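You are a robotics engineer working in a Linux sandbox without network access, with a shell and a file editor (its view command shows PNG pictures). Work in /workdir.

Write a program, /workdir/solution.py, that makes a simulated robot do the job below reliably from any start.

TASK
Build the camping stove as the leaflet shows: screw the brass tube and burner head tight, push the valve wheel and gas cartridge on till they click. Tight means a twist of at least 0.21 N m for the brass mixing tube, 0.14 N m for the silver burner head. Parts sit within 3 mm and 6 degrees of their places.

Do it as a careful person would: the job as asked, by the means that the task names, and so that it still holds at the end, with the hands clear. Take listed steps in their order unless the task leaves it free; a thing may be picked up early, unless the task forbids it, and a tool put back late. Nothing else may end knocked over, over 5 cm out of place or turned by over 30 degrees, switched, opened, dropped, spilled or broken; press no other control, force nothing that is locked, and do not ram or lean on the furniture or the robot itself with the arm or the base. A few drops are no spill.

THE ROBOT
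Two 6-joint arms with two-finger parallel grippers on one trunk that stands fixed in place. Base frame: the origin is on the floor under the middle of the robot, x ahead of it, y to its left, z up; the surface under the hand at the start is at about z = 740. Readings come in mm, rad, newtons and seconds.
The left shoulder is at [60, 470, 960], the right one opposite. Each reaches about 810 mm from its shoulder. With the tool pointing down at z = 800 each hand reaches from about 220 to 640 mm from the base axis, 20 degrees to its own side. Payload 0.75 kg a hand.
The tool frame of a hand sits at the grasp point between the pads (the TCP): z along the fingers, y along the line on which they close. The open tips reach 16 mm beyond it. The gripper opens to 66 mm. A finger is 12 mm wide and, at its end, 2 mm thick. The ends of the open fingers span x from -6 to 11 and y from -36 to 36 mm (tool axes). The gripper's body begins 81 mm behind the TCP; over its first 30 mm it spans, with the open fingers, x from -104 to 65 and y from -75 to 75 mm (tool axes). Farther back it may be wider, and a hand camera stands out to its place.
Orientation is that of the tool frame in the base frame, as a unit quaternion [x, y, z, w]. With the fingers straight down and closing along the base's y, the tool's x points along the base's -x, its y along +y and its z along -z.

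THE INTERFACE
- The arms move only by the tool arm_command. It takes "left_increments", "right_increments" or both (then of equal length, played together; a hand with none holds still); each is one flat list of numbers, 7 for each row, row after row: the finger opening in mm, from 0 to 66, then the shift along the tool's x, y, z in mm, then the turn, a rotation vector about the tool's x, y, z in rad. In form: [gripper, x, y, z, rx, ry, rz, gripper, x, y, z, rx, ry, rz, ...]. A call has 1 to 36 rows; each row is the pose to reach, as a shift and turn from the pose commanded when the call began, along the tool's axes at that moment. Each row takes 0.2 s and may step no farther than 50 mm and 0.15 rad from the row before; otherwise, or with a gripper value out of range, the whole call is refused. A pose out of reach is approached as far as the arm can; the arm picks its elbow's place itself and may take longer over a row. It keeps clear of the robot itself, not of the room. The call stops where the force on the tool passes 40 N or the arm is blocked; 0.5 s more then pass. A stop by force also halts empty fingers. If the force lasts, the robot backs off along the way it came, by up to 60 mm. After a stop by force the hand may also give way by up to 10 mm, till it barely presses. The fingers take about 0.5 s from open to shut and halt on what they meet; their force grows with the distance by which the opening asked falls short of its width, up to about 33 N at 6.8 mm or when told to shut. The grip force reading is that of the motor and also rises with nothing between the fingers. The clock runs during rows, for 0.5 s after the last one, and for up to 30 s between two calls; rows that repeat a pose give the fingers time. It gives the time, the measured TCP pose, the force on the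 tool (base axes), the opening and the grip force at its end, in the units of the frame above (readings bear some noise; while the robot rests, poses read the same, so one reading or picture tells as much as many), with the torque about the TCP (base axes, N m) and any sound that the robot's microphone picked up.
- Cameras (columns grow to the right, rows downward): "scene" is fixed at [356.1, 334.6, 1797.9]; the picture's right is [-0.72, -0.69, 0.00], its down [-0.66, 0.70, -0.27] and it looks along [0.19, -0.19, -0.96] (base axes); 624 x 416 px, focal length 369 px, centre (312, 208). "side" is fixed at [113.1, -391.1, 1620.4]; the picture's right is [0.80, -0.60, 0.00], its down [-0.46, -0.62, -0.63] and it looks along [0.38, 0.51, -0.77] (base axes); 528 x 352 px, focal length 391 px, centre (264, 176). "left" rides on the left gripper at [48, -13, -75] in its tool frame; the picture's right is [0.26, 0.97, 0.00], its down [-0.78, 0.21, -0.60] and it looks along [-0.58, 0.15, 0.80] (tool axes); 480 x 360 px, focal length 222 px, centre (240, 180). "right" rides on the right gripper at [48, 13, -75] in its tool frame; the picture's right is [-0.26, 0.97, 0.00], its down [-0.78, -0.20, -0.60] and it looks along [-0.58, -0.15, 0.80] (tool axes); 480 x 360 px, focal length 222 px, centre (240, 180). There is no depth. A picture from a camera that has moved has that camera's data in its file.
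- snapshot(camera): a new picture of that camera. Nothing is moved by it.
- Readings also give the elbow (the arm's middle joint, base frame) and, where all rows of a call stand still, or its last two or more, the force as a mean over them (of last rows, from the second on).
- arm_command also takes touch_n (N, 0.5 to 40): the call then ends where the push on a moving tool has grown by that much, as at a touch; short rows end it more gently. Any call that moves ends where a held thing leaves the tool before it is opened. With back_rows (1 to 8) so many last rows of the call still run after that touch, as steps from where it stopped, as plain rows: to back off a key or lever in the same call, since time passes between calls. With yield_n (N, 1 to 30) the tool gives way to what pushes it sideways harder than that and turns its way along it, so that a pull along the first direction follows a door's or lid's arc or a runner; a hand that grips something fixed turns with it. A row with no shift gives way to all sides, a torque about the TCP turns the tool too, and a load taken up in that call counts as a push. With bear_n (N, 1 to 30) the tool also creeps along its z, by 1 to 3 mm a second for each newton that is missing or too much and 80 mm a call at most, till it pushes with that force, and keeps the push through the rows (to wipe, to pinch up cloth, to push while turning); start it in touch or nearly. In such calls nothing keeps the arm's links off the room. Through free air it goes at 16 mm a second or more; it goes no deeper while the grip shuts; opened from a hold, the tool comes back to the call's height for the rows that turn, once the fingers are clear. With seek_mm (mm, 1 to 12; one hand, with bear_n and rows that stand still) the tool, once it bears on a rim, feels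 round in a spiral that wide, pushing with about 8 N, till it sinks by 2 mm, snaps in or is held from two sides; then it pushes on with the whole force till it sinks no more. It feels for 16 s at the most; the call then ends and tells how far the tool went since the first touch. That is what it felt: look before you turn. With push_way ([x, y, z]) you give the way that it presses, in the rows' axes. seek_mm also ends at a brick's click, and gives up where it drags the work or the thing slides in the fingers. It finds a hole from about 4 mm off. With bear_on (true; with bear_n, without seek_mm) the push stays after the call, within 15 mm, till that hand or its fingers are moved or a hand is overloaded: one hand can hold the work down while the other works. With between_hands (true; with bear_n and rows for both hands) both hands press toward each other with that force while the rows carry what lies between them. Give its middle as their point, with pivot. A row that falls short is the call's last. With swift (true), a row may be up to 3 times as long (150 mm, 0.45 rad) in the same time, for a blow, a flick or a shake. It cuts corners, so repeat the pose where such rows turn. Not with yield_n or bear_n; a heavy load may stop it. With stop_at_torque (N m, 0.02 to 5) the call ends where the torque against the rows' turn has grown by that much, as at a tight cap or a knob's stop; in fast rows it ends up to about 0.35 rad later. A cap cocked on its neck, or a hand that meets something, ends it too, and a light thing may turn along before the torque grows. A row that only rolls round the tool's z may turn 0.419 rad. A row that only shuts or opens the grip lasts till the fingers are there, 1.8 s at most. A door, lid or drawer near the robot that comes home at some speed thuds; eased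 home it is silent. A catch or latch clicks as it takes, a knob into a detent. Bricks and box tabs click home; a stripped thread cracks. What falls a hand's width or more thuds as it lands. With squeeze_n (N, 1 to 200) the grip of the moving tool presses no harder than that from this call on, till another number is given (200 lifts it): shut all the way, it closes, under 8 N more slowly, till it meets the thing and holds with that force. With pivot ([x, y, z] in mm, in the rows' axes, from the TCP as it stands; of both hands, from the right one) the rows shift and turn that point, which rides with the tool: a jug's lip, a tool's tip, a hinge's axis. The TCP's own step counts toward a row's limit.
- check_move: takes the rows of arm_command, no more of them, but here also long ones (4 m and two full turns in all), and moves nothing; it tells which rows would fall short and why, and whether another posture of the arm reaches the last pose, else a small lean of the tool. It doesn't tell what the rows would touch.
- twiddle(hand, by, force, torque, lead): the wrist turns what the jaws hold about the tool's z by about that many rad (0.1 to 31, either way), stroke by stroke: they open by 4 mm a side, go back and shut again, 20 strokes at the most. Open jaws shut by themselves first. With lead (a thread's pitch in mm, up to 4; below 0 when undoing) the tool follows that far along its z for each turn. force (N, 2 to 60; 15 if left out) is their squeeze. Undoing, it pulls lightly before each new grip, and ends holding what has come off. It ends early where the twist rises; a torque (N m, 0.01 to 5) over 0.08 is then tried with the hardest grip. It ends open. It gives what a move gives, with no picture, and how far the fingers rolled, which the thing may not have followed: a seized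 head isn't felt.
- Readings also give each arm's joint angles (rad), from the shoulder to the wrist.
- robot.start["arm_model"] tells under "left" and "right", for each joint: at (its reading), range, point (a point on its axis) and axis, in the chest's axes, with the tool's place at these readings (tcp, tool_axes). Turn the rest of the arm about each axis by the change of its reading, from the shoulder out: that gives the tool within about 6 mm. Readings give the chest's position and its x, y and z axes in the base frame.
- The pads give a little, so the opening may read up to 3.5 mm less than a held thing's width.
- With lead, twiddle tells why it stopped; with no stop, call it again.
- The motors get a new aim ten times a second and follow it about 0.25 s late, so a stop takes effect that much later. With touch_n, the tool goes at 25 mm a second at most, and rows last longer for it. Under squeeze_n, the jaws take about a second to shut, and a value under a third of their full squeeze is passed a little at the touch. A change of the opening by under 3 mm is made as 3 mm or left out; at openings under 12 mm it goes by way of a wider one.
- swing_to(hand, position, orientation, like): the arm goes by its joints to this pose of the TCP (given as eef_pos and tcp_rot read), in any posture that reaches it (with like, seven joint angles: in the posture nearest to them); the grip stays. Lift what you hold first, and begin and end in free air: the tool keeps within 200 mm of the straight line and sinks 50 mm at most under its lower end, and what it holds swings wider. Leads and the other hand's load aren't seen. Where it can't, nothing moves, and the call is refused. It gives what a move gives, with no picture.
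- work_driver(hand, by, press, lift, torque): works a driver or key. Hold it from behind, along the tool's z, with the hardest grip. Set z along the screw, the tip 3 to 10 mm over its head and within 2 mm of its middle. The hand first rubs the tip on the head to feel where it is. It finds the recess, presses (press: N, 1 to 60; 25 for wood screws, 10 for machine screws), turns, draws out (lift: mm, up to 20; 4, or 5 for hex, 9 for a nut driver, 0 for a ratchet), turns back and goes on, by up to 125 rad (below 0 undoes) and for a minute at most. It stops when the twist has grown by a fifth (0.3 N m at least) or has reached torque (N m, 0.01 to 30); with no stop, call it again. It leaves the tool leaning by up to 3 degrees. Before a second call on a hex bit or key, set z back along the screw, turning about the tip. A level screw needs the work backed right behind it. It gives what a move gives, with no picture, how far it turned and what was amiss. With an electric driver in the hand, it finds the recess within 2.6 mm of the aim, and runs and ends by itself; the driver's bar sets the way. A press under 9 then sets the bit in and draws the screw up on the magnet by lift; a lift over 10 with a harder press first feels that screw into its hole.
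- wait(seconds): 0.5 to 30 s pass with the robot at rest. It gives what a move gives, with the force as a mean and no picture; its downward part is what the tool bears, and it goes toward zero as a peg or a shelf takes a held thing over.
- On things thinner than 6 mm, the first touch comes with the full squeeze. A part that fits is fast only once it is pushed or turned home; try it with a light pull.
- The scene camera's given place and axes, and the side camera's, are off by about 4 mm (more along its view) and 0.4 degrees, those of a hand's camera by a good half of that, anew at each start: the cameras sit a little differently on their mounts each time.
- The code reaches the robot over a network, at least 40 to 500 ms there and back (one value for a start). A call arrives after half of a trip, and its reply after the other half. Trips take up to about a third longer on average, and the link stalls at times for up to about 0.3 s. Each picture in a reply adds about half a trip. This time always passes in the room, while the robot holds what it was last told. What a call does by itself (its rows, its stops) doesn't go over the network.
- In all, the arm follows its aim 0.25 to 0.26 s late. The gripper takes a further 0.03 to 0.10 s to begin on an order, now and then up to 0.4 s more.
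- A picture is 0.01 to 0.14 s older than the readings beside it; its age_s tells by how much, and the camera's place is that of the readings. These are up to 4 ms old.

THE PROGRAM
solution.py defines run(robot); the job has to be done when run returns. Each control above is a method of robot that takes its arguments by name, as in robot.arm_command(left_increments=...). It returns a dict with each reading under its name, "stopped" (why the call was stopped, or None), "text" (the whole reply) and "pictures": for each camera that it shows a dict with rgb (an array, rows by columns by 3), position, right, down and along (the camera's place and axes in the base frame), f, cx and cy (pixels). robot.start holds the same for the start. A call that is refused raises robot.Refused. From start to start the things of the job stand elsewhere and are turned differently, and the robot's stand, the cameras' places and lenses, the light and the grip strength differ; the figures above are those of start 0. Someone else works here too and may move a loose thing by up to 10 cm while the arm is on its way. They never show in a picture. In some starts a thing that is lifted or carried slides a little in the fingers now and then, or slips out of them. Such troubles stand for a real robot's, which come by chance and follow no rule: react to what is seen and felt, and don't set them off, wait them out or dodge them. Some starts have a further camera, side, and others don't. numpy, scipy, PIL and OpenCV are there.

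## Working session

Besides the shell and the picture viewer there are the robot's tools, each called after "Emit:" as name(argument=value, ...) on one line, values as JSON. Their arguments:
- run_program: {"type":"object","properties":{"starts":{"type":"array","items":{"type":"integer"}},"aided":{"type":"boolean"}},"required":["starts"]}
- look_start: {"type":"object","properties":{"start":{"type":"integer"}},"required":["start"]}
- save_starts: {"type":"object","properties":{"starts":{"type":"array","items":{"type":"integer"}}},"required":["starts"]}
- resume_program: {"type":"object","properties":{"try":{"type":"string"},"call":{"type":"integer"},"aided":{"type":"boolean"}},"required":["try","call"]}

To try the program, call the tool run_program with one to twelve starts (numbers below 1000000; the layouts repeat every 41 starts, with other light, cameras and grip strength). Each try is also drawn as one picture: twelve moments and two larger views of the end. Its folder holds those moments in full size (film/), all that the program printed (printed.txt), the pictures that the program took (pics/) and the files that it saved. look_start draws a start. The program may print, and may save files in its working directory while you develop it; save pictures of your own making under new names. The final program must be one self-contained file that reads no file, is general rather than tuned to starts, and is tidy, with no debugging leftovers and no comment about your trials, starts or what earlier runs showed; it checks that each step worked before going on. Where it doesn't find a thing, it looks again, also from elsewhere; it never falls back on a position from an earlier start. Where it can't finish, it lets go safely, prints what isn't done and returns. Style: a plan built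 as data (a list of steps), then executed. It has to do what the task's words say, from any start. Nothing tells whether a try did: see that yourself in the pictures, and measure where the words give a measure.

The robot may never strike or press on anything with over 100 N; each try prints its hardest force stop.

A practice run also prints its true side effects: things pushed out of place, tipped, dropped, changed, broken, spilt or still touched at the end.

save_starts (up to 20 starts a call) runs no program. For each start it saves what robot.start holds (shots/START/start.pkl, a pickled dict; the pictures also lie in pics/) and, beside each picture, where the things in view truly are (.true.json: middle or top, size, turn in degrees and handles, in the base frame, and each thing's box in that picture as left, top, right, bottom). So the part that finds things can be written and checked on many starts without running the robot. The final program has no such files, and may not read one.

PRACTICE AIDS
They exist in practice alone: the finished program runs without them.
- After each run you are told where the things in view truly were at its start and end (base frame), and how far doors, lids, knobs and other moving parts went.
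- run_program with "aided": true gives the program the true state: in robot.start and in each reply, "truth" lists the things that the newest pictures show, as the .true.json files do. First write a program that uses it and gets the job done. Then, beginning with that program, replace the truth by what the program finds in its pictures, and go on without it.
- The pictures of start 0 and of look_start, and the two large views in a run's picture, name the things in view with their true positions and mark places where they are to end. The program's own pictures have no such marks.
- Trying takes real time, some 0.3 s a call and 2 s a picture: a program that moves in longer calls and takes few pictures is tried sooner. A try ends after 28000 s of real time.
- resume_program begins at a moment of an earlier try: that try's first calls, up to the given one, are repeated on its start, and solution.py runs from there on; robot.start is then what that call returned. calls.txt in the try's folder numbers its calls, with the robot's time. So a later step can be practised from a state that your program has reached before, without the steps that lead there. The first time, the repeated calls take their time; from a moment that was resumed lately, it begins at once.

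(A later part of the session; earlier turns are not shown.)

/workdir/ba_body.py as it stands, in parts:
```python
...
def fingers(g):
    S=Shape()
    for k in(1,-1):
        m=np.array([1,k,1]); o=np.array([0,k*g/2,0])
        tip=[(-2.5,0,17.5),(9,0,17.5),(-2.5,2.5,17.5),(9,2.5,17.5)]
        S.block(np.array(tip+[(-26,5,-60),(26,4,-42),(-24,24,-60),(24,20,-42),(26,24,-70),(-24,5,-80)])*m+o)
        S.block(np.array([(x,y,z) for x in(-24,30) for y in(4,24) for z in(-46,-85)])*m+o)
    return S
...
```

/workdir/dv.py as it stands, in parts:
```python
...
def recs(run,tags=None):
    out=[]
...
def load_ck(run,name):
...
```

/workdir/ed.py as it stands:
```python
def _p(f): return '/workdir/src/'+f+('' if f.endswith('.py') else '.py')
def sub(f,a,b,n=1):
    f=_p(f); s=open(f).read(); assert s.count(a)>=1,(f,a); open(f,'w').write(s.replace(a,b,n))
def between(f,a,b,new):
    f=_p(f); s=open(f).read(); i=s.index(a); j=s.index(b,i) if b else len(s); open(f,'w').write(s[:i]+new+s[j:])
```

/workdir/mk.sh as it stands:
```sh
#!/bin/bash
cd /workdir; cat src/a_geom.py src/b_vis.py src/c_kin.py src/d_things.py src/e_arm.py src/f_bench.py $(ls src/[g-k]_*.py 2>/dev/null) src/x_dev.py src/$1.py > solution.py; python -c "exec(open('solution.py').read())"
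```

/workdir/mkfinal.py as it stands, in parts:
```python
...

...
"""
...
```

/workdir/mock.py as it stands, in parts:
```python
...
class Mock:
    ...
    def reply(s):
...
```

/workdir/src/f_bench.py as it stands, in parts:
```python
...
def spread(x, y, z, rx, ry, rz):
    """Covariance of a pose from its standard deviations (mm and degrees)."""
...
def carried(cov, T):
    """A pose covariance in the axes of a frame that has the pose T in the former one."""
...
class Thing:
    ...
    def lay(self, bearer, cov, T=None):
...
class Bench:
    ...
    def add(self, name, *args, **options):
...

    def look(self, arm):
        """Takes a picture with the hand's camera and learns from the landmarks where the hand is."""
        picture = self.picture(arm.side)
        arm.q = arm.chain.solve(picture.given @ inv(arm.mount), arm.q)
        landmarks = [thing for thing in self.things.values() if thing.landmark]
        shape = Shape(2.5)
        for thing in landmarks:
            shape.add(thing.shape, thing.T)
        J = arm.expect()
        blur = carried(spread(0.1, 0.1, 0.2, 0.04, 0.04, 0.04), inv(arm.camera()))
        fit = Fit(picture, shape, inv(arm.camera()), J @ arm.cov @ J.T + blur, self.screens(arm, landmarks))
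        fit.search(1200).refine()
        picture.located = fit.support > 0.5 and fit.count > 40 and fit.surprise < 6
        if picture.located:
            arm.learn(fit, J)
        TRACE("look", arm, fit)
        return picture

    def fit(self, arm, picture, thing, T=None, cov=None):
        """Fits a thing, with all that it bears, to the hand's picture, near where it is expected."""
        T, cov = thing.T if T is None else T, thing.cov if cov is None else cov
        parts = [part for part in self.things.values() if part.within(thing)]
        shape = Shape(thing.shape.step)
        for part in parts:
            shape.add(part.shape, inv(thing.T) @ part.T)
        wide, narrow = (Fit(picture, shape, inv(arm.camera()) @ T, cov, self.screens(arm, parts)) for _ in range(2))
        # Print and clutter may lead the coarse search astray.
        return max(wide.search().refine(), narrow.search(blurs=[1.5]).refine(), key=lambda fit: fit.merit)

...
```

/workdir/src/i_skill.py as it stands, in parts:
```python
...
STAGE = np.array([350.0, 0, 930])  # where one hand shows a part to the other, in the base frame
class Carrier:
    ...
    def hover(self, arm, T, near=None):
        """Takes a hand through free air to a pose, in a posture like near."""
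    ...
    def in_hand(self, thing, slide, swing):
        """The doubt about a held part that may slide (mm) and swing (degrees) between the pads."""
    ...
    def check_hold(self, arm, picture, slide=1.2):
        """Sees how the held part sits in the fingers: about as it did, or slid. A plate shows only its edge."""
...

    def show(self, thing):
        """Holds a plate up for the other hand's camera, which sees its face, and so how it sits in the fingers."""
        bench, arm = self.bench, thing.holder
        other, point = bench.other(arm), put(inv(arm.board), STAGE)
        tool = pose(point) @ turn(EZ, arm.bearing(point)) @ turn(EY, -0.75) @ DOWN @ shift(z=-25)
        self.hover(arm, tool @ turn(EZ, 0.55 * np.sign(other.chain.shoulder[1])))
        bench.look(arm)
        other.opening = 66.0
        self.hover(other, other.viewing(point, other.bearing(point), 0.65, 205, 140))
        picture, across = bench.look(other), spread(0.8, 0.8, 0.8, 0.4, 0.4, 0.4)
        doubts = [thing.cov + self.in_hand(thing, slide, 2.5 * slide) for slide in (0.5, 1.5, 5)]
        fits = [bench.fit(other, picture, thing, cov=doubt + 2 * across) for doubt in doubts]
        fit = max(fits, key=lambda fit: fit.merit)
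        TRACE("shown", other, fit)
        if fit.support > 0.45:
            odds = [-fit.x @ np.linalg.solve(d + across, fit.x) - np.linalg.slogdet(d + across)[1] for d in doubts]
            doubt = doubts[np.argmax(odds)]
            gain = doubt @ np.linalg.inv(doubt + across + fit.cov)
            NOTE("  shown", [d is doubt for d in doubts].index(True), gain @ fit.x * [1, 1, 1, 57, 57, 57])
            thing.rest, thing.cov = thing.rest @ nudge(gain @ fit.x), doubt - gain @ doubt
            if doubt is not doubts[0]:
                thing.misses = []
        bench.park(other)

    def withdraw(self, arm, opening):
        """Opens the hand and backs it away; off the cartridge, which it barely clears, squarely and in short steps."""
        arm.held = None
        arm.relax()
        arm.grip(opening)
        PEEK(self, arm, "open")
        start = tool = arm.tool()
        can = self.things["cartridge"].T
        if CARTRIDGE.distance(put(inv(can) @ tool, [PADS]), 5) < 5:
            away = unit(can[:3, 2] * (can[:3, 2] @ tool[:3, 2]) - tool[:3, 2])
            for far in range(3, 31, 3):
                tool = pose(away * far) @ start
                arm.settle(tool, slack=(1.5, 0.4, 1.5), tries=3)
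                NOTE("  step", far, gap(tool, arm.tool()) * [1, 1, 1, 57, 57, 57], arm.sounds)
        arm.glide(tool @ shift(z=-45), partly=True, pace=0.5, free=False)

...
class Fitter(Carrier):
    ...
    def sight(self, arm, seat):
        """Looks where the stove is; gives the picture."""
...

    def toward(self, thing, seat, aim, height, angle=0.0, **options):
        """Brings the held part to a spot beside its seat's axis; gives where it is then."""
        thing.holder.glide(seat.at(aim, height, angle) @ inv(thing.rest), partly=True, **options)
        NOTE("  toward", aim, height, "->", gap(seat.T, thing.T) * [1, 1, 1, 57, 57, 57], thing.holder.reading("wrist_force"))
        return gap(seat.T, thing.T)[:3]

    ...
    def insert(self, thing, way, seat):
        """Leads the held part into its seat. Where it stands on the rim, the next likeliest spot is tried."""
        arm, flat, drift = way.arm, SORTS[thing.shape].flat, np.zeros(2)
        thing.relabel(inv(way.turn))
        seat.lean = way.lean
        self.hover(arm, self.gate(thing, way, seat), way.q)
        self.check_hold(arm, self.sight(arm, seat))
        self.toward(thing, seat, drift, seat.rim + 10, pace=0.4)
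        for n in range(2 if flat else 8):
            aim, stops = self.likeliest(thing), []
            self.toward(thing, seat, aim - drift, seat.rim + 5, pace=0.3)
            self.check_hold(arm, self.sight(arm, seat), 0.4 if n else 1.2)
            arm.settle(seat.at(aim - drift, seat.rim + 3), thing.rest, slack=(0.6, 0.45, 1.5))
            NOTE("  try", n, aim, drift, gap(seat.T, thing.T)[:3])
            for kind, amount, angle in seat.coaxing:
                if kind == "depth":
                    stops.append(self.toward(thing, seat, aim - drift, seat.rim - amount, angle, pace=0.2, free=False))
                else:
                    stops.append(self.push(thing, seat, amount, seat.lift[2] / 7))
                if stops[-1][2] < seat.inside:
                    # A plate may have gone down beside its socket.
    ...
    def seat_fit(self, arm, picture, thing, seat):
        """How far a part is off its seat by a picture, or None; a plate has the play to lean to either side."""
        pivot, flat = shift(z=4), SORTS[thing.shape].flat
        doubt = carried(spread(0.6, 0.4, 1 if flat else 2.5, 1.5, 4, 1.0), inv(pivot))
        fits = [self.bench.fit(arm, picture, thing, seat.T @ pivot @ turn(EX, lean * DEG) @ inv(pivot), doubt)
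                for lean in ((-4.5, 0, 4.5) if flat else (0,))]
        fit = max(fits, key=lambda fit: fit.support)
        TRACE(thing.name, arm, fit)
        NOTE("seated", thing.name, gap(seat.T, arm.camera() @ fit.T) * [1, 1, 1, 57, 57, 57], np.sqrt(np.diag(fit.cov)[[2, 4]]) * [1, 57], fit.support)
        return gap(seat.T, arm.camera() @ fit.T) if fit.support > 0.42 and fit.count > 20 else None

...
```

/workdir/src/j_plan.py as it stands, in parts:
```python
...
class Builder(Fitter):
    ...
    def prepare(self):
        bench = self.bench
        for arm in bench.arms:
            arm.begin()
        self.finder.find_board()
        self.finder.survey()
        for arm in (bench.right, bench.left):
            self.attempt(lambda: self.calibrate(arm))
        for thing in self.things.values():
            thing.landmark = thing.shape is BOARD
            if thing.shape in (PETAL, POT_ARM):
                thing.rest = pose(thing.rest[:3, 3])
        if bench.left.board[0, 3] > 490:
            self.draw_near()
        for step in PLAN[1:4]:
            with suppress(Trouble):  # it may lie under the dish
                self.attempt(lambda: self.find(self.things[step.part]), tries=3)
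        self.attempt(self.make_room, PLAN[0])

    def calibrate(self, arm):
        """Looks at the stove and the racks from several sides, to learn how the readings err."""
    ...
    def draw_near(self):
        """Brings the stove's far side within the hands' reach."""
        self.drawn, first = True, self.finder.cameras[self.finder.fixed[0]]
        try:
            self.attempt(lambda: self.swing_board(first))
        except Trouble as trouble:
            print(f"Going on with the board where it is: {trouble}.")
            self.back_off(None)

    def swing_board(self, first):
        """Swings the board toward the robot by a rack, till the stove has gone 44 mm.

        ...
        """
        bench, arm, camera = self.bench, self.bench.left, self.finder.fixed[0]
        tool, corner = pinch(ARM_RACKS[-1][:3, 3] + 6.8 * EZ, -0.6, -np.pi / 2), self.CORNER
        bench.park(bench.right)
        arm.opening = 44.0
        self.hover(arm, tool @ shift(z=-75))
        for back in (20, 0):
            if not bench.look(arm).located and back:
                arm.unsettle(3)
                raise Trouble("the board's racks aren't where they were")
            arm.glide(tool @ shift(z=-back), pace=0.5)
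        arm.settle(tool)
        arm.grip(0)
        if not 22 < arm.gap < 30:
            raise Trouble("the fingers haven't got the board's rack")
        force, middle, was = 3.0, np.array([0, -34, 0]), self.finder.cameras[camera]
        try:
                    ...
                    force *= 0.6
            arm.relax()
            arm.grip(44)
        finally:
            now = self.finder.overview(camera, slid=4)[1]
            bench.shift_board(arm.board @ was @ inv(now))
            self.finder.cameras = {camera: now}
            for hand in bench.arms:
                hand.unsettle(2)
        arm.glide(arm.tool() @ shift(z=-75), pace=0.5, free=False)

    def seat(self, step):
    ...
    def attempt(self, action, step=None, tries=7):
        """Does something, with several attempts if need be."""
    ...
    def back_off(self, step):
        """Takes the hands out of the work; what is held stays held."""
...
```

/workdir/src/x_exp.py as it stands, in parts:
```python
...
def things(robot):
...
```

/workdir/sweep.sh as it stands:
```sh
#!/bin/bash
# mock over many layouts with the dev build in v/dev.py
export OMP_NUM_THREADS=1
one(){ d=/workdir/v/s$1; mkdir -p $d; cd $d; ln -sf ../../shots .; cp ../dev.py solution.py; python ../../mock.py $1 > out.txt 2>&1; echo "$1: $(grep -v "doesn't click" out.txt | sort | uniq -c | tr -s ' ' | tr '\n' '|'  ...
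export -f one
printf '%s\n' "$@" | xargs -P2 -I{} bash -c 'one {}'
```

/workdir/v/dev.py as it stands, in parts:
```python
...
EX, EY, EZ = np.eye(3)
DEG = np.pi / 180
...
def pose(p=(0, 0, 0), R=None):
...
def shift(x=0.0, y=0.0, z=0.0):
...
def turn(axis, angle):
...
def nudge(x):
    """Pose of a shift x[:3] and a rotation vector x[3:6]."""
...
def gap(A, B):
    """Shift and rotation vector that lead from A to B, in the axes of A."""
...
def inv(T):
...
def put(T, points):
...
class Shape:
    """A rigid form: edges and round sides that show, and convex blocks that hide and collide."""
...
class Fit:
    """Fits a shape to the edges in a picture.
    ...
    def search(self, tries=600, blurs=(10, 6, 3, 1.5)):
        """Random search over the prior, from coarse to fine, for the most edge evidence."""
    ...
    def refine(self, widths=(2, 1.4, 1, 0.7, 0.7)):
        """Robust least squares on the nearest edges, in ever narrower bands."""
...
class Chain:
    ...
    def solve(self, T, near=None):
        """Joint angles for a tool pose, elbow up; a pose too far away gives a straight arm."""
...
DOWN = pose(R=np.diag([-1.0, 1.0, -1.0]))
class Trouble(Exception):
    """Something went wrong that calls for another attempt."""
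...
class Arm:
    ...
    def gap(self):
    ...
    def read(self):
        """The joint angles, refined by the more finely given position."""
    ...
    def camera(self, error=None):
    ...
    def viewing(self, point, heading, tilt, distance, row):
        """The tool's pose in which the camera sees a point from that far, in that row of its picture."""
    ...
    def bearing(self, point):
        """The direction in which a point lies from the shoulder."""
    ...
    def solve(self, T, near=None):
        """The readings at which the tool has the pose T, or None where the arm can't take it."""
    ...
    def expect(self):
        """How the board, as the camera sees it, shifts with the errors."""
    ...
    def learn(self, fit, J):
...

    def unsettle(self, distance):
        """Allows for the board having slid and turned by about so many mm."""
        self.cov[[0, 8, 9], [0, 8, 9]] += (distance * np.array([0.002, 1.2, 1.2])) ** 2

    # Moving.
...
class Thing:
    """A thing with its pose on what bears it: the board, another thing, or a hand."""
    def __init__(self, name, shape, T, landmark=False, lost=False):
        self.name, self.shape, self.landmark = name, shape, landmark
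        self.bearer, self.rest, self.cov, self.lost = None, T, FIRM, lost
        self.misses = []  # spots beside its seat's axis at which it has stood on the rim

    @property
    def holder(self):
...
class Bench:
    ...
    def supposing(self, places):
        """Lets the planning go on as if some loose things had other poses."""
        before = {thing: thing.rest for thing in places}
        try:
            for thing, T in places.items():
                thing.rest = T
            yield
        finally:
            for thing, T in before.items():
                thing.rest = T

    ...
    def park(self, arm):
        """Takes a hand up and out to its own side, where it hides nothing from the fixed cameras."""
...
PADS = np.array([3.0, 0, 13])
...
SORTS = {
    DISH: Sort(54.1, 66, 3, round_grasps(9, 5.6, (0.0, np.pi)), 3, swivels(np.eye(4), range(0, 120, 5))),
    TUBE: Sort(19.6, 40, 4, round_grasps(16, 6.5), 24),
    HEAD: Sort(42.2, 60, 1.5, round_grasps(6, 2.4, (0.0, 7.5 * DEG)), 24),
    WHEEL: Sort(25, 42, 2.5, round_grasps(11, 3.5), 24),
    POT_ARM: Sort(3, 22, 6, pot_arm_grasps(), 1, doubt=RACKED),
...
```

```bash
cd /workdir && cp -r src old/src18 && python - <<'E'
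from ed import *
old=open('src/f_bench.py').read()
a=old.index('    def look(self, arm):'); b=old.index('    def fit(self, arm, picture, thing')
new='''    def look(self, arm):
        """Takes a picture with the hand's camera and learns from the landmarks where the hand is."""
        picture = self.picture(arm.side)
        arm.q = arm.chain.solve(picture.given @ inv(arm.mount), arm.q)
        landmarks = [thing for thing in self.things.values() if thing.landmark]
        shape, screens, J = Shape(2.5), self.screens(arm, landmarks), arm.expect()
        for thing in landmarks:
            shape.add(thing.shape, thing.T)
        blur = carried(spread(0.1, 0.1, 0.2, 0.04, 0.04, 0.04), inv(arm.camera()))

        def sought(cov):
            return Fit(picture, shape, inv(arm.camera()), J @ cov @ J.T + blur, screens).search(1200).refine()

        fit = sought(arm.cov)
        if fit.count > 100 and fit.support < 0.55:  # the board isn't where it is taken to be
            wider = sought(arm.cov + arm.sliding(6))
            NOTE("wider", fit.count, fit.support, wider.support, wider.surprise)
            if wider.support > max(0.6, fit.support + 0.12):
                fit, arm.cov = wider, arm.cov + arm.sliding(6)
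                self.things["body"].lay(None, spread(2, 2, 1, 1, 1, 2), np.eye(4))
        # A few edges may fit in a wrong place, too.
        picture.located = fit.support > 0.5 and fit.count > 40 and fit.surprise < min(6, 2 + fit.count / 50)
        if picture.located:
            arm.learn(fit, J)
        TRACE("look", arm, fit)
        return picture

'''
open('src/f_bench.py','w').write(old[:a]+new+old[b:])
sub('e_arm','''    def unsettle(self, distance):
        """Allows for the board having slid and turned by about so many mm."""
        self.cov[[0, 8, 9], [0, 8, 9]] += (distance * np.array([0.002, 1.2, 1.2])) ** 2
''','''    @staticmethod
    def sliding(distance):
        """What adds to the doubt about the errors if the board slides and turns by about so many mm."""
        return np.diag(np.r_[0.002, np.zeros(7), 1.2, 1.2, np.zeros(13)] * distance) ** 2
''')
sub('j_plan','arm.unsettle(3)','arm.cov = arm.cov + arm.sliding(3)')
sub('j_plan','hand.unsettle(2)','hand.cov = hand.cov + hand.sliding(2)')
E
grep -n unsettle src/* mock.py; ls runs/056_start824/*.pkl
cat > t67.py <<'E'
exec(open('dv.py').read())
def NOTE(*a): print('   ',*a)
def TRACE(tag,arm,fit): print('   ',tag,fit.count,round(fit.support,2),round(fit.surprise,1),gap(inv(fit.start),inv(fit.T))*[1,1,1,57,57,57])
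run=sys.argv[1]; ps={p.i:p for p in recs(run)}
for ck,i in [a.split(':') for a in sys.argv[2:]]:
    W=load_ck(run,ck); B=W.bench; p=ps[int(i)]; arm=B.left if p.side=='left' else B.right
    arm.q=p.q; arm.error=p.error.copy(); arm.reply=dict(arm.reply); arm.reply[f'{arm.side}_finger_gap']=p.gap
    for n,T in p.things.items():
        t=B.things[n]; t.bearer=None; t.rest=T
    B.picture=lambda c:p
    print(i,p.tag,p.side); B.look(arm); print('    located',p.located,arm.error[8:11])
E
OMP_NUM_THREADS=1 python t67.py 056_start824 dish:59 tube:68 tube:69 head:99 head:107
```

```text
runs/056_start824/ck_dish.pkl
runs/056_start824/ck_head+.pkl
runs/056_start824/ck_head.pkl
runs/056_start824/ck_potarm1+.pkl
runs/056_start824/ck_potarm1.pkl
runs/056_start824/ck_potarm2++++++.pkl
runs/056_start824/ck_potarm2+++++.pkl
runs/056_start824/ck_potarm2++++.pkl
runs/056_start824/ck_potarm2+++.pkl
runs/056_start824/ck_potarm2++.pkl
runs/056_start824/ck_potarm2+.pkl
runs/056_start824/ck_potarm2.pkl
runs/056_start824/ck_tube.pkl
runs/056_start824/ck_wheel+.pkl
runs/056_start824/ck_wheel.pkl
runs/056_start824/log.pkl
runs/056_start824/sent.pkl
59 dish left
    look 91 0.48 0.6 [-0.04 -0.06 -0.02  0.07 -0.07  0.02]
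    located False [ 4.83  2.47 -2.87]
68 tube left
    wider 160 0.4397299513930231 0.7594521618626258 1.2672678314287726
    look 113 0.76 1.3 [-4.61 -6.35 -4.37  0.02 -0.04  0.03]
    located True [ 6.53 -5.12 -3.03]
69 tube left
    wider 142 0.428612132453586 0.7691170335754643 1.3687442459275958
    look 93 0.77 1.4 [-4.78 -6.14 -4.48  0.08 -0.03  0.04]
    located True [ 6.59 -5.13 -3.05]
99 wheel left
    look 104 0.57 6.4 [-4.13  1.91  4.67  0.13 -0.1   0.05]
    located False [ 5.09  3.43 -3.1 ]
107 pot arm 1 left
    wider 365 0.3413170963777629 0.7035359578703785 1.9554236919418204
    look 311 0.7 2.0 [-9.64 -2.2  -1.21  0.13  0.13  0.17]
    located True [ 5.53 -5.29 -2.69]
```

```bash
cd /workdir && python - <<'E'
from ed import *
sub('j_plan','''        for arm in (bench.right, bench.left):
            self.attempt(lambda: self.calibrate(arm))
        for thing in self.things.values():
''','''        for arm in (bench.right, bench.left):
            self.attempt(lambda: self.calibrate(arm))
        for thing in self.things.values():
''')
sub('j_plan','''            print(f"Going on with the board where it is: {trouble}.")
            self.back_off(None)
''','''            print(f"Going on with the board where it is: {trouble}.")
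            self.back_off(None)
        for arm in self.bench.arms:
            self.attempt(lambda: self.calibrate(arm))
''')
E
sed -n 1,124p src/d_things.py; cat t64.py t65.py
```

```text
# ---------------------------------------------------------------- the things (mm)
# The board's frame has its origin on the board under the stove's boss; the racks lie toward +y.
def spun(*profile, rims=None, step=1.5):
    """A round shape from (radius, height) pairs; rims tells which of them show as edges."""
    shape = Shape(step)
    rims = rims or [1] * len(profile)
    for (r0, z0), (r1, z1) in zip(profile, profile[1:]):
        if z1 > z0:
            shape.cone(r0, z0, r1, z1, (False, False))
    for (r, z), shown in zip(profile, rims):
        if shown:
            shape.circle(r, z)
    return shape


def plate(outline, half, pieces):
    """A flat part in the x-z plane, made of convex pieces of its outline."""
    shape = Shape(2.0)
    front, back = (np.insert(np.array(outline, float), 1, y, axis=1) for y in (half, -half))
    for piece in pieces:
        shape.block(front[piece], back[piece])
    for a, b in zip(front, back):
        shape.line(a, b)
    return shape.loop(front).loop(back)


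def socket(T, half, mouth, floor):
    """A socket of the dish, whose mouth has the pose T."""
    top = put(T, oblong(*half, 0))
    foot = top - np.outer((top[:, 2] - floor) / T[2, 2], T[:3, 2])
    return Shape(2.0).prism(top, foot).loop(put(T, oblong(*mouth, 0)))


PETAL_RACKS = [shift(50, 125 + 40 * k) for k in range(6)]
ARM_RACKS = [shift(-95, 190 + 50 * k) for k in range(3)]
PETAL_MOUTHS = [turn(EZ, (30 + 60 * k) * DEG) @ shift(53.45, 0, 13.9) @ turn(EY, 17 * DEG) @ turn(EZ, np.pi / 2)
                for k in range(6)]
ARM_MOUTHS = [turn(EZ, 120 * k * DEG) @ shift(39.6, 0, 14.55) for k in range(3)]


def racks_shape():
    """What is fixed on the board: the stove's nest, the cartridge's rails and the racks."""
    shape = Shape(2.5)
    shape.loop(oblong(66.7, 66.7, 12.45)).loop(oblong(66.7, 66.7, 0)).loop(oblong(56.5, 56.5, 12.45))
    wall = Shape().block(*[oblong(66.7, 5.1, z) + [0, 61.6, 0] for z in (0, 12.45)])
    for k in range(4):
        shape.add(wall, turn(EZ, k * np.pi / 2))
    for x in (93, 137):
        shape.block(*[oblong(3, 55.5, z) + [x, -245, 0] for z in (0, 6)])
    for racks, x, y, z in ((PETAL_RACKS, 14.56, 6.44, 10.36), (ARM_RACKS, 13.66, 7.0, 11.3)):
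        for T in racks:
            shape.add(Shape().box((-x, x), (-y, y), (0, z)), T)
    return shape


def body_shape():
    shape = Shape(2.5).rounded_box((-54, 54), (-54, 54), (0, 38.44), 3.85)
    shape.prism(ring(19.26, 3, 49.2, np.pi / 2), ring(19.26, 3, 38.44, np.pi / 2))
    shape.add(spun((3.67, 49.2), (3.67, 62.7)))
    shape.rounded_box((-13.7, 13.7), (-70, -51), (17.5, 37.1), 1.2)
    shape.rounded_box((-16.8, 16.8), (-107.7, -67.4), (15.6, 52.4), 1.2)
    shape.add(spun((2.9, 52.4), (2.9, 62.5)), shift(y=-94.1))
    return shape.add(spun((22.2, 107.7), (22.2, 120.9), step=2.5), shift(z=33.3) @ turn(EX, np.pi / 2))


def dish_shape():
    """+x points to a corner of the three-cornered hole."""
    shape = spun((64, 0), (64, 3.53), (27.07, 3.53), (27.07, 12), step=2.0).loop(ring(22.7, 3, 12))
    for T in ARM_MOUTHS:
        shape.add(socket(T, (11.9, 4.88), (9.9, 2.87), 3.53))
    for T in PETAL_MOUTHS:
        shape.add(socket(T, (12.45, 4.38), (10.54, 2.33), 3.53))
    return shape


def petal_shape():
    half = [(9, 0), (9, 11.94), (19.93, 11.94), (29.52, 39.8), (21.93, 53.58), (14.65, 58.08)]
    return plate(half + [(-x, z) for x, z in half[::-1]], 1.0, [[0, 1, 10, 11], list(range(2, 10))])


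def pot_arm_shape():
    """+x points to the long end."""
    outline = [(-7.93, 0), (7.93, 0), (7.93, 54.6), (33.9, 60.5), (33.9, 68.4), (-12.9, 68.4),
               (-12.9, 54.6), (-7.93, 54.6)]
    return plate(outline, 1.5, [[0, 1, 2, 7], [2, 3, 4, 5, 6]])


RACKS, BODY, DISH, PETAL, POT_ARM = racks_shape(), body_shape(), dish_shape(), petal_shape(), pot_arm_shape()
BOARD = Shape(2.5).add(Shape(6).box((-165, 165), (-500, 380), (-15, 0), False)).add(RACKS)
TUBE = spun((16, 0), (16, 2.66), (9.8, 2.66), (9.8, 26), (5.4, 26), (5.4, 35))
HEAD = spun((21.1, 0.3), (21.1, 10.8), (12, 13.3), rims=[1, 1, 0])
WHEEL = spun((12.5, 0), (12.5, 14.45), (10.7, 16.85))
CARTRIDGE = spun((16.6, 0), (16.6, 8.6), (26, 13.6), (32, 20.6), (32.5, 29.6), (32.5, 184.6),
                 rims=[1, 1, 0, 0, 1, 1], step=3.0)
CARTRIDGE.circle(32.5, 39.2).circle(32.5, 150.2).circle(32.5, 165.6).circle(32.5, 180.3)  # the label's bands
TABLE = Shape().block(*[oblong(500, 900, z) for z in (-15, -60)])
LEAFLET = Shape().block(oblong(100, 330, -15) + [275, 0, 0], oblong(50, 330, 280) + [345, 0, 0])
WEIGHTS = {DISH: 1.0, CARTRIDGE: 3.2}  # N; the other parts are light


@lru_cache(None)
def finger_shape(opening):
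    """Both fingers, in the tool's frame."""
    shape = Shape()
    tip = [(x, y, 17) for x in (-2.5, 9) for y in (0, 2)]
    root = [(-26, 5, -48), (18, 4, -35), (-22, 25, -38), (16, 25, -36), (-26, 25, -75), (20, 25, -75), (-26, 6, -75)]
    knuckle = [(x, y, z) for x, z in ((16, -33), (27, -44), (27, -60), (16, -75)) for y in (4, 25)]
    for side in (1, -1):
        for corners in (tip + root, knuckle):
            shape.block((np.array(corners) + [0, opening / 2, 0]) * [1, side, 1])
    return shape


@lru_cache(None)
def hand_shape(opening, margin=0):
    """The fingers with the rail, motors and cameras behind them, the latter grown by a margin."""
    shape = Shape().add(finger_shape(opening))
    for xs, y, zs in (((-26, 18), 76, (-72, -100)), ((-42, 24), 26, (-100, -215)),
                      ((-107, -40), 25, (-95, -140)), ((18, 65), 27, (-69, -96))):
        xs, zs = np.add(xs, (-margin, margin)), np.add(zs, (margin, -margin))
        shape.block([(x, side * (y + margin), z) for x in xs for side in (1, -1) for z in zs])
    return shape
import re,glob,numpy as np
rows=[]
for f in sorted(glob.glob('runs/05[3-6]_*/notes.txt')):
    for l in open(f):
        m=re.match(r'  ([lr]) look n(\d+) sup([\d.]+) z([\d.]+) \[(.*)\] #(\d+)',l)
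        if m: rows.append((f.split('/')[1],m[1],int(m[2]),float(m[3]),float(m[4]),np.array(m[5].split(),float),int(m[6])))
print(len(rows))
ok=[r for r in rows if '824' not in r[0]]
for lo,hi in((0,41),(41,70),(70,100),(100,150),(150,250),(250,500),(500,5000)):
    s=[r for r in ok if lo<=r[2]<hi]; sup=np.array([r[3] for r in s]); z=np.array([r[4] for r in s])
    print(lo,hi,len(s),'sup pct',np.percentile(sup,[0.5,2,5,25,50]).round(2),'z',np.percentile(z,[50,90,98,99.5,100]).round(1))
print('high z'); 
for r in rows:
    if r[4]>3 and r[2]>40 and r[3]>0.5: print(r)
print('low sup')
from collections import Counter
print(Counter(r[0] for r in rows if r[2]>100 and r[3]<0.5))
print(Counter(r[0] for r in rows if r[2]>100 and r[3]<0.55))
import re,glob,numpy as np
from collections import defaultdict
D=defaultdict(list)
for f in sorted(glob.glob('runs/0[45][0-9]_*/notes.txt')):
    run=f.split('/')[1]
    if run<'046': continue
    L=open(f).read().split('\n'); step=''
    for i,l in enumerate(L):
        m=re.match(r'\[\d+\] STEP (.*)',l)
        if m: step=m[1]
        m=re.match(r'  ([lr]) (petal|pot arm|shown) ?(\d?) n(\d+) sup([\d.]+) z([\d.]+) \[(.*)\] #(\d+)',l)
        if m:
            kind=m[2] if m[2]!='shown' else 'shown '+step[:3]
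            what='held' if 'seated' not in L[i+1] else 'review' if step=='review' else 'left'
            D[kind,what].append((float(m[5]),int(m[4]),run,m[3] or step,int(m[8])))
for k,v in sorted(D.items()):
    s=np.array([x[0] for x in v if x[1]>20]); print(k,len(s),np.percentile(s,[0.5,1,2,5,10,25,50,90]).round(2))
    print('   ',[x for x in sorted(v) if x[1]>20][:14])
# best-of-review
B=defaultdict(list)
for k,v in D.items():
    if k[1]=='review':
        for x in v:
            if x[1]>20: B[x[2],k[0],x[3]].append(x[0])
print(sorted((max(v),k) for k,v in B.items())[:12])
```

```bash
cd /workdir && python - <<'E'
from ed import *
s=open('src/i_skill.py').read()
a=s.index('    def show(self, thing):'); b=s.index('    def withdraw(self')
new='''    def check_slide(self, arm, picture):
        """Sees by a held plate's edge whether it has slid down in the fingers; then it has to be shown anew."""
        thing = arm.held
        firm, slid = (self.bench.fit(arm, picture, thing, cov=thing.cov + self.in_hand(thing, *doubt))
                      for doubt in ((0.3, 0.4), (5, 3)))
        if slid.count >= 15 and slid.support > firm.support + 0.11 and slid.x[2] < -2 and thing.slides < 3:
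            NOTE("slid", firm.support, slid.support, slid.x * [1, 1, 1, 57, 57, 57])
            thing.rest, thing.cov, thing.misses = thing.rest @ nudge(slid.x), slid.cov, []
            thing.slides += 1
            raise Trouble(f"the {thing.name} has slid in the fingers")

    def show(self, thing):
        """Holds a plate up for the other hand's camera, which sees its face, and so how it sits in the fingers."""
        bench, arm = self.bench, thing.holder
        other, point = bench.other(arm), put(inv(arm.board), STAGE)
        tool = pose(point) @ turn(EZ, arm.bearing(point)) @ turn(EY, -0.75) @ DOWN @ shift(z=-25)
        self.hover(arm, tool @ turn(EZ, 0.55 * np.sign(other.chain.shoulder[1])))
        bench.look(arm)
        other.opening = 66.0
        self.hover(other, other.viewing(point, other.bearing(point), 0.65, 205, 140))
        seen = self.read_face(other, bench.look(other), thing)
        bench.park(other)
        if not seen:
            raise Trouble(f"the {thing.name} can't be made out in the hand")

    def read_face(self, arm, picture, thing):
        """Corrects from a hand's picture how a plate sits in the other hand; tells whether it was made out."""
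        across, held, found = spread(0.8, 0.8, 0.8, 0.4, 0.4, 0.4), thing.rest, []
        for swing in (0, 20, -20, 40, -40):
            with self.bench.supposing({thing: pose(PADS) @ turn(EY, swing * DEG) @ pose(-PADS) @ held}):
                doubts = [thing.cov + self.in_hand(thing, slide, 2.5 * slide) for slide in (0.5, 1.5, 5)]
                found += [(self.bench.fit(arm, picture, thing, cov=doubt + 2 * across), thing.rest, doubts)
                          for doubt in doubts]
            fit, rest, doubts = max(found, key=lambda entry: entry[0].merit)
            if fit.support > 0.62:
                break
        TRACE("shown", arm, fit)
        if fit.support < 0.5:
            return False
        odds = [-fit.x @ np.linalg.solve(d + across, fit.x) - np.linalg.slogdet(d + across)[1] for d in doubts]
        doubt = doubts[-1 if swing else np.argmax(odds)]
        gain = doubt @ np.linalg.inv(doubt + across + fit.cov)
        NOTE("  shown", swing, [d is doubt for d in doubts].index(True), gain @ fit.x * [1, 1, 1, 57, 57, 57])
        thing.rest, thing.cov = rest @ nudge(gain @ fit.x), doubt - gain @ doubt
        if doubt is not doubts[0]:
            thing.misses = []
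        return True

'''
open('src/i_skill.py','w').write(s[:a]+new+s[b:])
sub('i_skill','''        self.check_hold(arm, self.sight(arm, seat))
        self.toward(thing, seat, drift, seat.rim + 10, pace=0.4)
''','''        self.aim(thing, seat, 1.2)
        self.toward(thing, seat, drift, seat.rim + 10, pace=0.4)
''')
sub('i_skill','''            self.check_hold(arm, self.sight(arm, seat), 0.4 if n else 1.2)
''','''            self.aim(thing, seat, 0.4 if n else 1.2)
''')
sub('i_skill','''    def toward(self, thing, seat''','''    def aim(self, thing, seat, slide):
        """Looks where the stove is and how the held part sits in the fingers."""
        picture = self.sight(thing.holder, seat)
        if SORTS[thing.shape].flat:
            self.check_slide(thing.holder, picture)
        self.check_hold(thing.holder, picture, slide)

    def toward(self, thing, seat''')
sub('i_skill','if fit.support > 0.42 and fit.count > 20 else None','if fit.support > (0.56 if flat else 0.42) and fit.count > 20 else None')
sub('f_bench','''        self.misses = []  # spots beside its seat's axis at which it has stood on the rim
''','''        self.misses = []  # spots beside its seat's axis at which it has stood on the rim
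        self.slides = 0  # how often it has been seen to slide in the fingers
''')
sub('f_bench','"""Lets the planning go on as if some loose things had other poses."""','"""Lets the planning go on as if some things had other poses on what bears them."""')
E
sed -i 's/self\.aim(thing, seat/self.take_aim(thing, seat/; s/def aim(self, thing, seat, slide)/def take_aim(self, thing, seat, slide)/' src/i_skill.py
grep -n "take_aim" src/i_skill.py; grep -n "check_hold\|seat_fit\|Bench\.\|show" mock.py; grep -n "shown\|STEP petal 4\|TROUBLE" runs/056_start857/notes.txt | sed -n 1,60p
```

```text
258:    def take_aim(self, thing, seat, slide):
306:        self.take_aim(thing, seat, 1.2)
311:            self.take_aim(thing, seat, 0.4 if n else 1.2)
36:Bench.look=_look; Bench.measure=lambda s,*a,**k:True; Arm.BANDS=Arm.BANDS*1e-3
38:Carrier.check_hold=lambda *a:None
39:Bench.fit=lambda *a,**k:type('F',(),dict(merit=0,support=0))()
49:Fitter.seat_fit=_sf
66:Bench.snapped=sn; Fitter.twist=lambda s,a:.4
337:  r shown n140 sup0.82 z0.9 [ 0.87  1.03  0.32  0.01 -0.06  0.  ] #82
338:[1078]   shown 0 [ 0.47  0.09  0.16  0.05 -0.13  0.  ]
369:  r shown n126 sup0.81 z0.9 [-3.54  0.91 -2.06  0.05  4.35  0.02] #89
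370:[1139]   shown 1 [-3.51  0.08 -1.61  0.05  4.31  0.01]
401:  r shown n116 sup0.88 z0.6 [ 0.99  0.73  0.48  0.03 -0.13  0.02] #96
402:[1200]   shown 0 [ 0.57  0.07  0.24  0.04 -0.21  0.01]
435:  r shown n105 sup0.87 z0.7 [-1.99  0.75 -0.72 -0.07  0.53  0.02] #103
436:[1269]   shown 0 [-1.15  0.05 -0.32  0.01  0.62  0.01]
470:  r shown n98 sup0.80 z0.2 [ 1.25  0.03  0.21  0.05 -0.36  0.04] #110
471:[1345]   shown 0 [ 0.72  0.01  0.1   0.01 -0.4   0.01]
504:  r shown n108 sup0.83 z0.6 [-1.19  0.56 -0.85 -0.02 -0.03  0.  ] #117
505:[1409]   shown 0 [-0.6   0.04 -0.39  0.01  0.08  0.  ]
531:[1440] STEP petal 4
539:  r shown n113 sup0.86 z0.6 [-1.25 -0.3  -2.81  0.05  1.72  0.04] #124
540:[1471]   shown 1 [-1.2  -0.03 -2.24 -0.01  1.67  0.01]
558:[1501] TROUBLE the petal 4 doesn't go into its seat
560:[1504] STEP petal 4
563:  r shown n125 sup0.42 z1.4 [ 13.36   0.06  -1.81  -0.07 -15.91  -0.01] #128
581:[1544] TROUBLE the petal 4 doesn't go into its seat
583:[1547] STEP petal 4
586:  r shown n115 sup0.43 z1.4 [ 9.47  0.27 -4.01 -0.05 -6.52  0.04] #132
620:  r shown n104 sup0.86 z0.7 [-1.84  0.69 -0.67 -0.06  0.27  0.02] #139
621:[1622]   shown 0 [-1.01  0.04 -0.3   0.01  0.39  0.01]
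663:  r shown n113 sup0.81 z0.6 [ 0.95 -0.59  0.41  0.18 -0.48  0.05] #147
664:[1711]   shown 0 [ 0.6  -0.03  0.18  0.01 -0.46  0.01]
```

```bash
cd /workdir && cat > t68.py <<'E'
exec(open('dv.py').read())
Thing.slides=0
def NOTE(*a): print('   ',*a)
def TRACE(tag,arm,fit): print('   ',tag,fit.count,round(fit.support,2),round(fit.surprise,1))
run=sys.argv[1]; ps={p.i:p for p in recs(run)}
for ck,i,what in [a.split(':') for a in sys.argv[2:]]:
    W=load_ck(run,ck); B=W.bench; p=ps[int(i)]; arm=B.left if p.side=='left' else B.right; o=B.other(arm)
    arm.tool=lambda *a,**k:p.tool; arm.camera=lambda *a,**k:p.cam; o.tool=lambda *a,**k:p.otool
    for a,g in((arm,p.gap),(o,p.ogap)): a.reply=dict(a.reply); a.reply[f'{a.side}_finger_gap']=g
    t=B.things[p.tag]; h=o if what=='face' else arm
    t.bearer=h; h.held=t; t.rest=inv(h.tool())@p.things[p.tag]; t.cov=W.in_hand(t,.5,.7)
    print(i,p.tag,p.side,what); t0=time.time()
    try: print('   ->',W.read_face(arm,p,t) if what=='face' else W.check_slide(arm,p),time.time()-t0)
    except Trouble as e: print('   TROUBLE',e)
E
sed -n 536,562p runs/056_start857/notes.txt | cut -c1-170; OMP_NUM_THREADS=1 python t68.py 056_start857 petal4:124:face petal4:125:edge petal4:126:edge petal4+:128:face petal4+:132:face
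```

```text
[1460] lifted 66.85 0.9
  l look n73 sup0.78 z1.1 [0.01 0.01 0.05 0.01 0.07 0.12] #123
  r look n423 sup0.77 z1.1 [ 0.01 -0.23 -0.25  0.    0.07  0.06] #124
  r shown n113 sup0.86 z0.6 [-1.25 -0.3  -2.81  0.05  1.72  0.04] #124
[1471]   shown 1 [-1.2  -0.03 -2.24 -0.01  1.67  0.01]
[1478] direct 0.08 stretch 351.61 tilt 11.1 lean 0.0
  l look n262 sup0.74 z0.7 [ 0.19  0.14  0.02 -0.01 -0.03 -0.06] #125
  l body n923 sup0.63 z1.0 [-0.34  0.25  0.22  0.03 -0.09  0.11] #125
  l body n922 sup0.63 z0.3 [-0.35  0.3   0.34  0.06 -0.13  0.14] #125
  l dish n722 sup0.62 z0.5 [ 0.    0.08  0.01 -0.05 -0.01  0.03] #125
  l petal 4 n52 sup0.50 z1.3 [ 0.07  0.22 -0.4  -0.13  0.08  0.33] #125
[1486]   toward [0. 0.] 20 -> [ 1.13  0.6  19.73 -0.03  0.08  0.17] [ 1.8 -1.   5.5]
[1488]   toward [0. 0.] 15 -> [ 1.75 -0.53 16.42 -0.03  0.   -0.03] [-1.7  0.8  7.8]
  l look n143 sup0.70 z1.4 [ 0.23  0.2   0.05 -0.06  0.04 -0.  ] #126
  l body n740 sup0.60 z1.9 [-0.15  0.29  0.1   0.19  0.25 -0.29] #126
  l body n739 sup0.60 z0.6 [-0.44  0.5   0.12  0.33  0.44 -0.28] #126
  l dish n474 sup0.59 z0.7 [-0.05 -0.01 -0.07  0.07 -0.02  0.04] #126
  l petal 4 n53 sup0.51 z0.6 [ 0.19  0.18 -0.04  0.13 -0.15 -0.09] #126
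[1493]   try 0 [0. 0.] [0. 0.] [-1.83  1.27 14.61]
[1496]   toward [0. 0.] 4 -> [-13.63   2.43   7.85   0.53   0.78   0.39] [-5.6 13.3 13.1]
[1498]   toward [0. 0.] 1 -> [-15.92   1.54   5.6    0.83   0.96   1.29] [ 0.4  9.2 15.8]
[1501]   toward [-6.81  1.21] 21 -> [-4.98  2.04 19.64  0.07 -0.32  0.56] [ 2.8 -1.9 -7.1]
[1501] TROUBLE the petal 4 doesn't go into its seat
CHECKPOINT petal4+ call 616
[1504] STEP petal 4
  l look n75 sup0.76 z1.3 [-0.01 -0.    0.06  0.02  0.09  0.14] #127
  r look n417 sup0.76 z1.0 [ 0.05 -0.09 -0.16  0.02  0.08  0.06] #128
124 petal 4 right face
    shown 113 0.86 0.6
      shown 0 1 [-1.2  -0.03 -2.22 -0.01  1.67  0.01]
   -> True 0.8024394512176514
125 petal 4 left edge
    slid 0.4930960725794327 0.7400292648838436 [ 2.04 -0.09 -6.62 -0.15 -0.15  0.19]
   TROUBLE the petal 4 has slid in the fingers
126 petal 4 left edge
    slid 0.5050228435236588 0.728179113396172 [ 2.35 -0.12 -4.65 -0.08  0.08 -0.15]
   TROUBLE the petal 4 has slid in the fingers
128 petal 4 right face
    shown 113 0.84 0.9
      shown 20 2 [ 5.48  0.03 -2.45 -0.   -5.44 -0.01]
   -> True 0.9743311405181885
132 petal 4 right face
    shown 109 0.8 1.9
      shown 20 2 [ 16.74   0.12   1.04   0.09 -20.45  -0.07]
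   -> True 0.9524996280670166
```

```bash
cd /workdir && sed -i 's/^Carrier.check_hold=lambda \*a:None/Carrier.check_hold=Carrier.check_slide=lambda *a:None; Carrier.read_face=lambda *a:True/' mock.py && ./mk.sh e14 && cp solution.py v/dev.py && time ./sweep.sh 33 30 4 12; python mkfinal.py v/final.py && python lint.py v/final.py
```

```text
33:  1 The stove is built.| 1 start 33 calls 424 pics 142 robot s 1346 cpu 87|
30:  1 The stove is built.| 1 start 30 calls 458 pics 143 robot s 1455 cpu 91|
4:  1 The stove is built.| 1 start 4 calls 461 pics 142 robot s 1552 cpu 68|
12:  1 The stove is built.| 1 start 12 calls 410 pics 127 robot s 1256 cpu 81|
real	2m52.614s
user	5m23.240s
sys	0m0.249s
```

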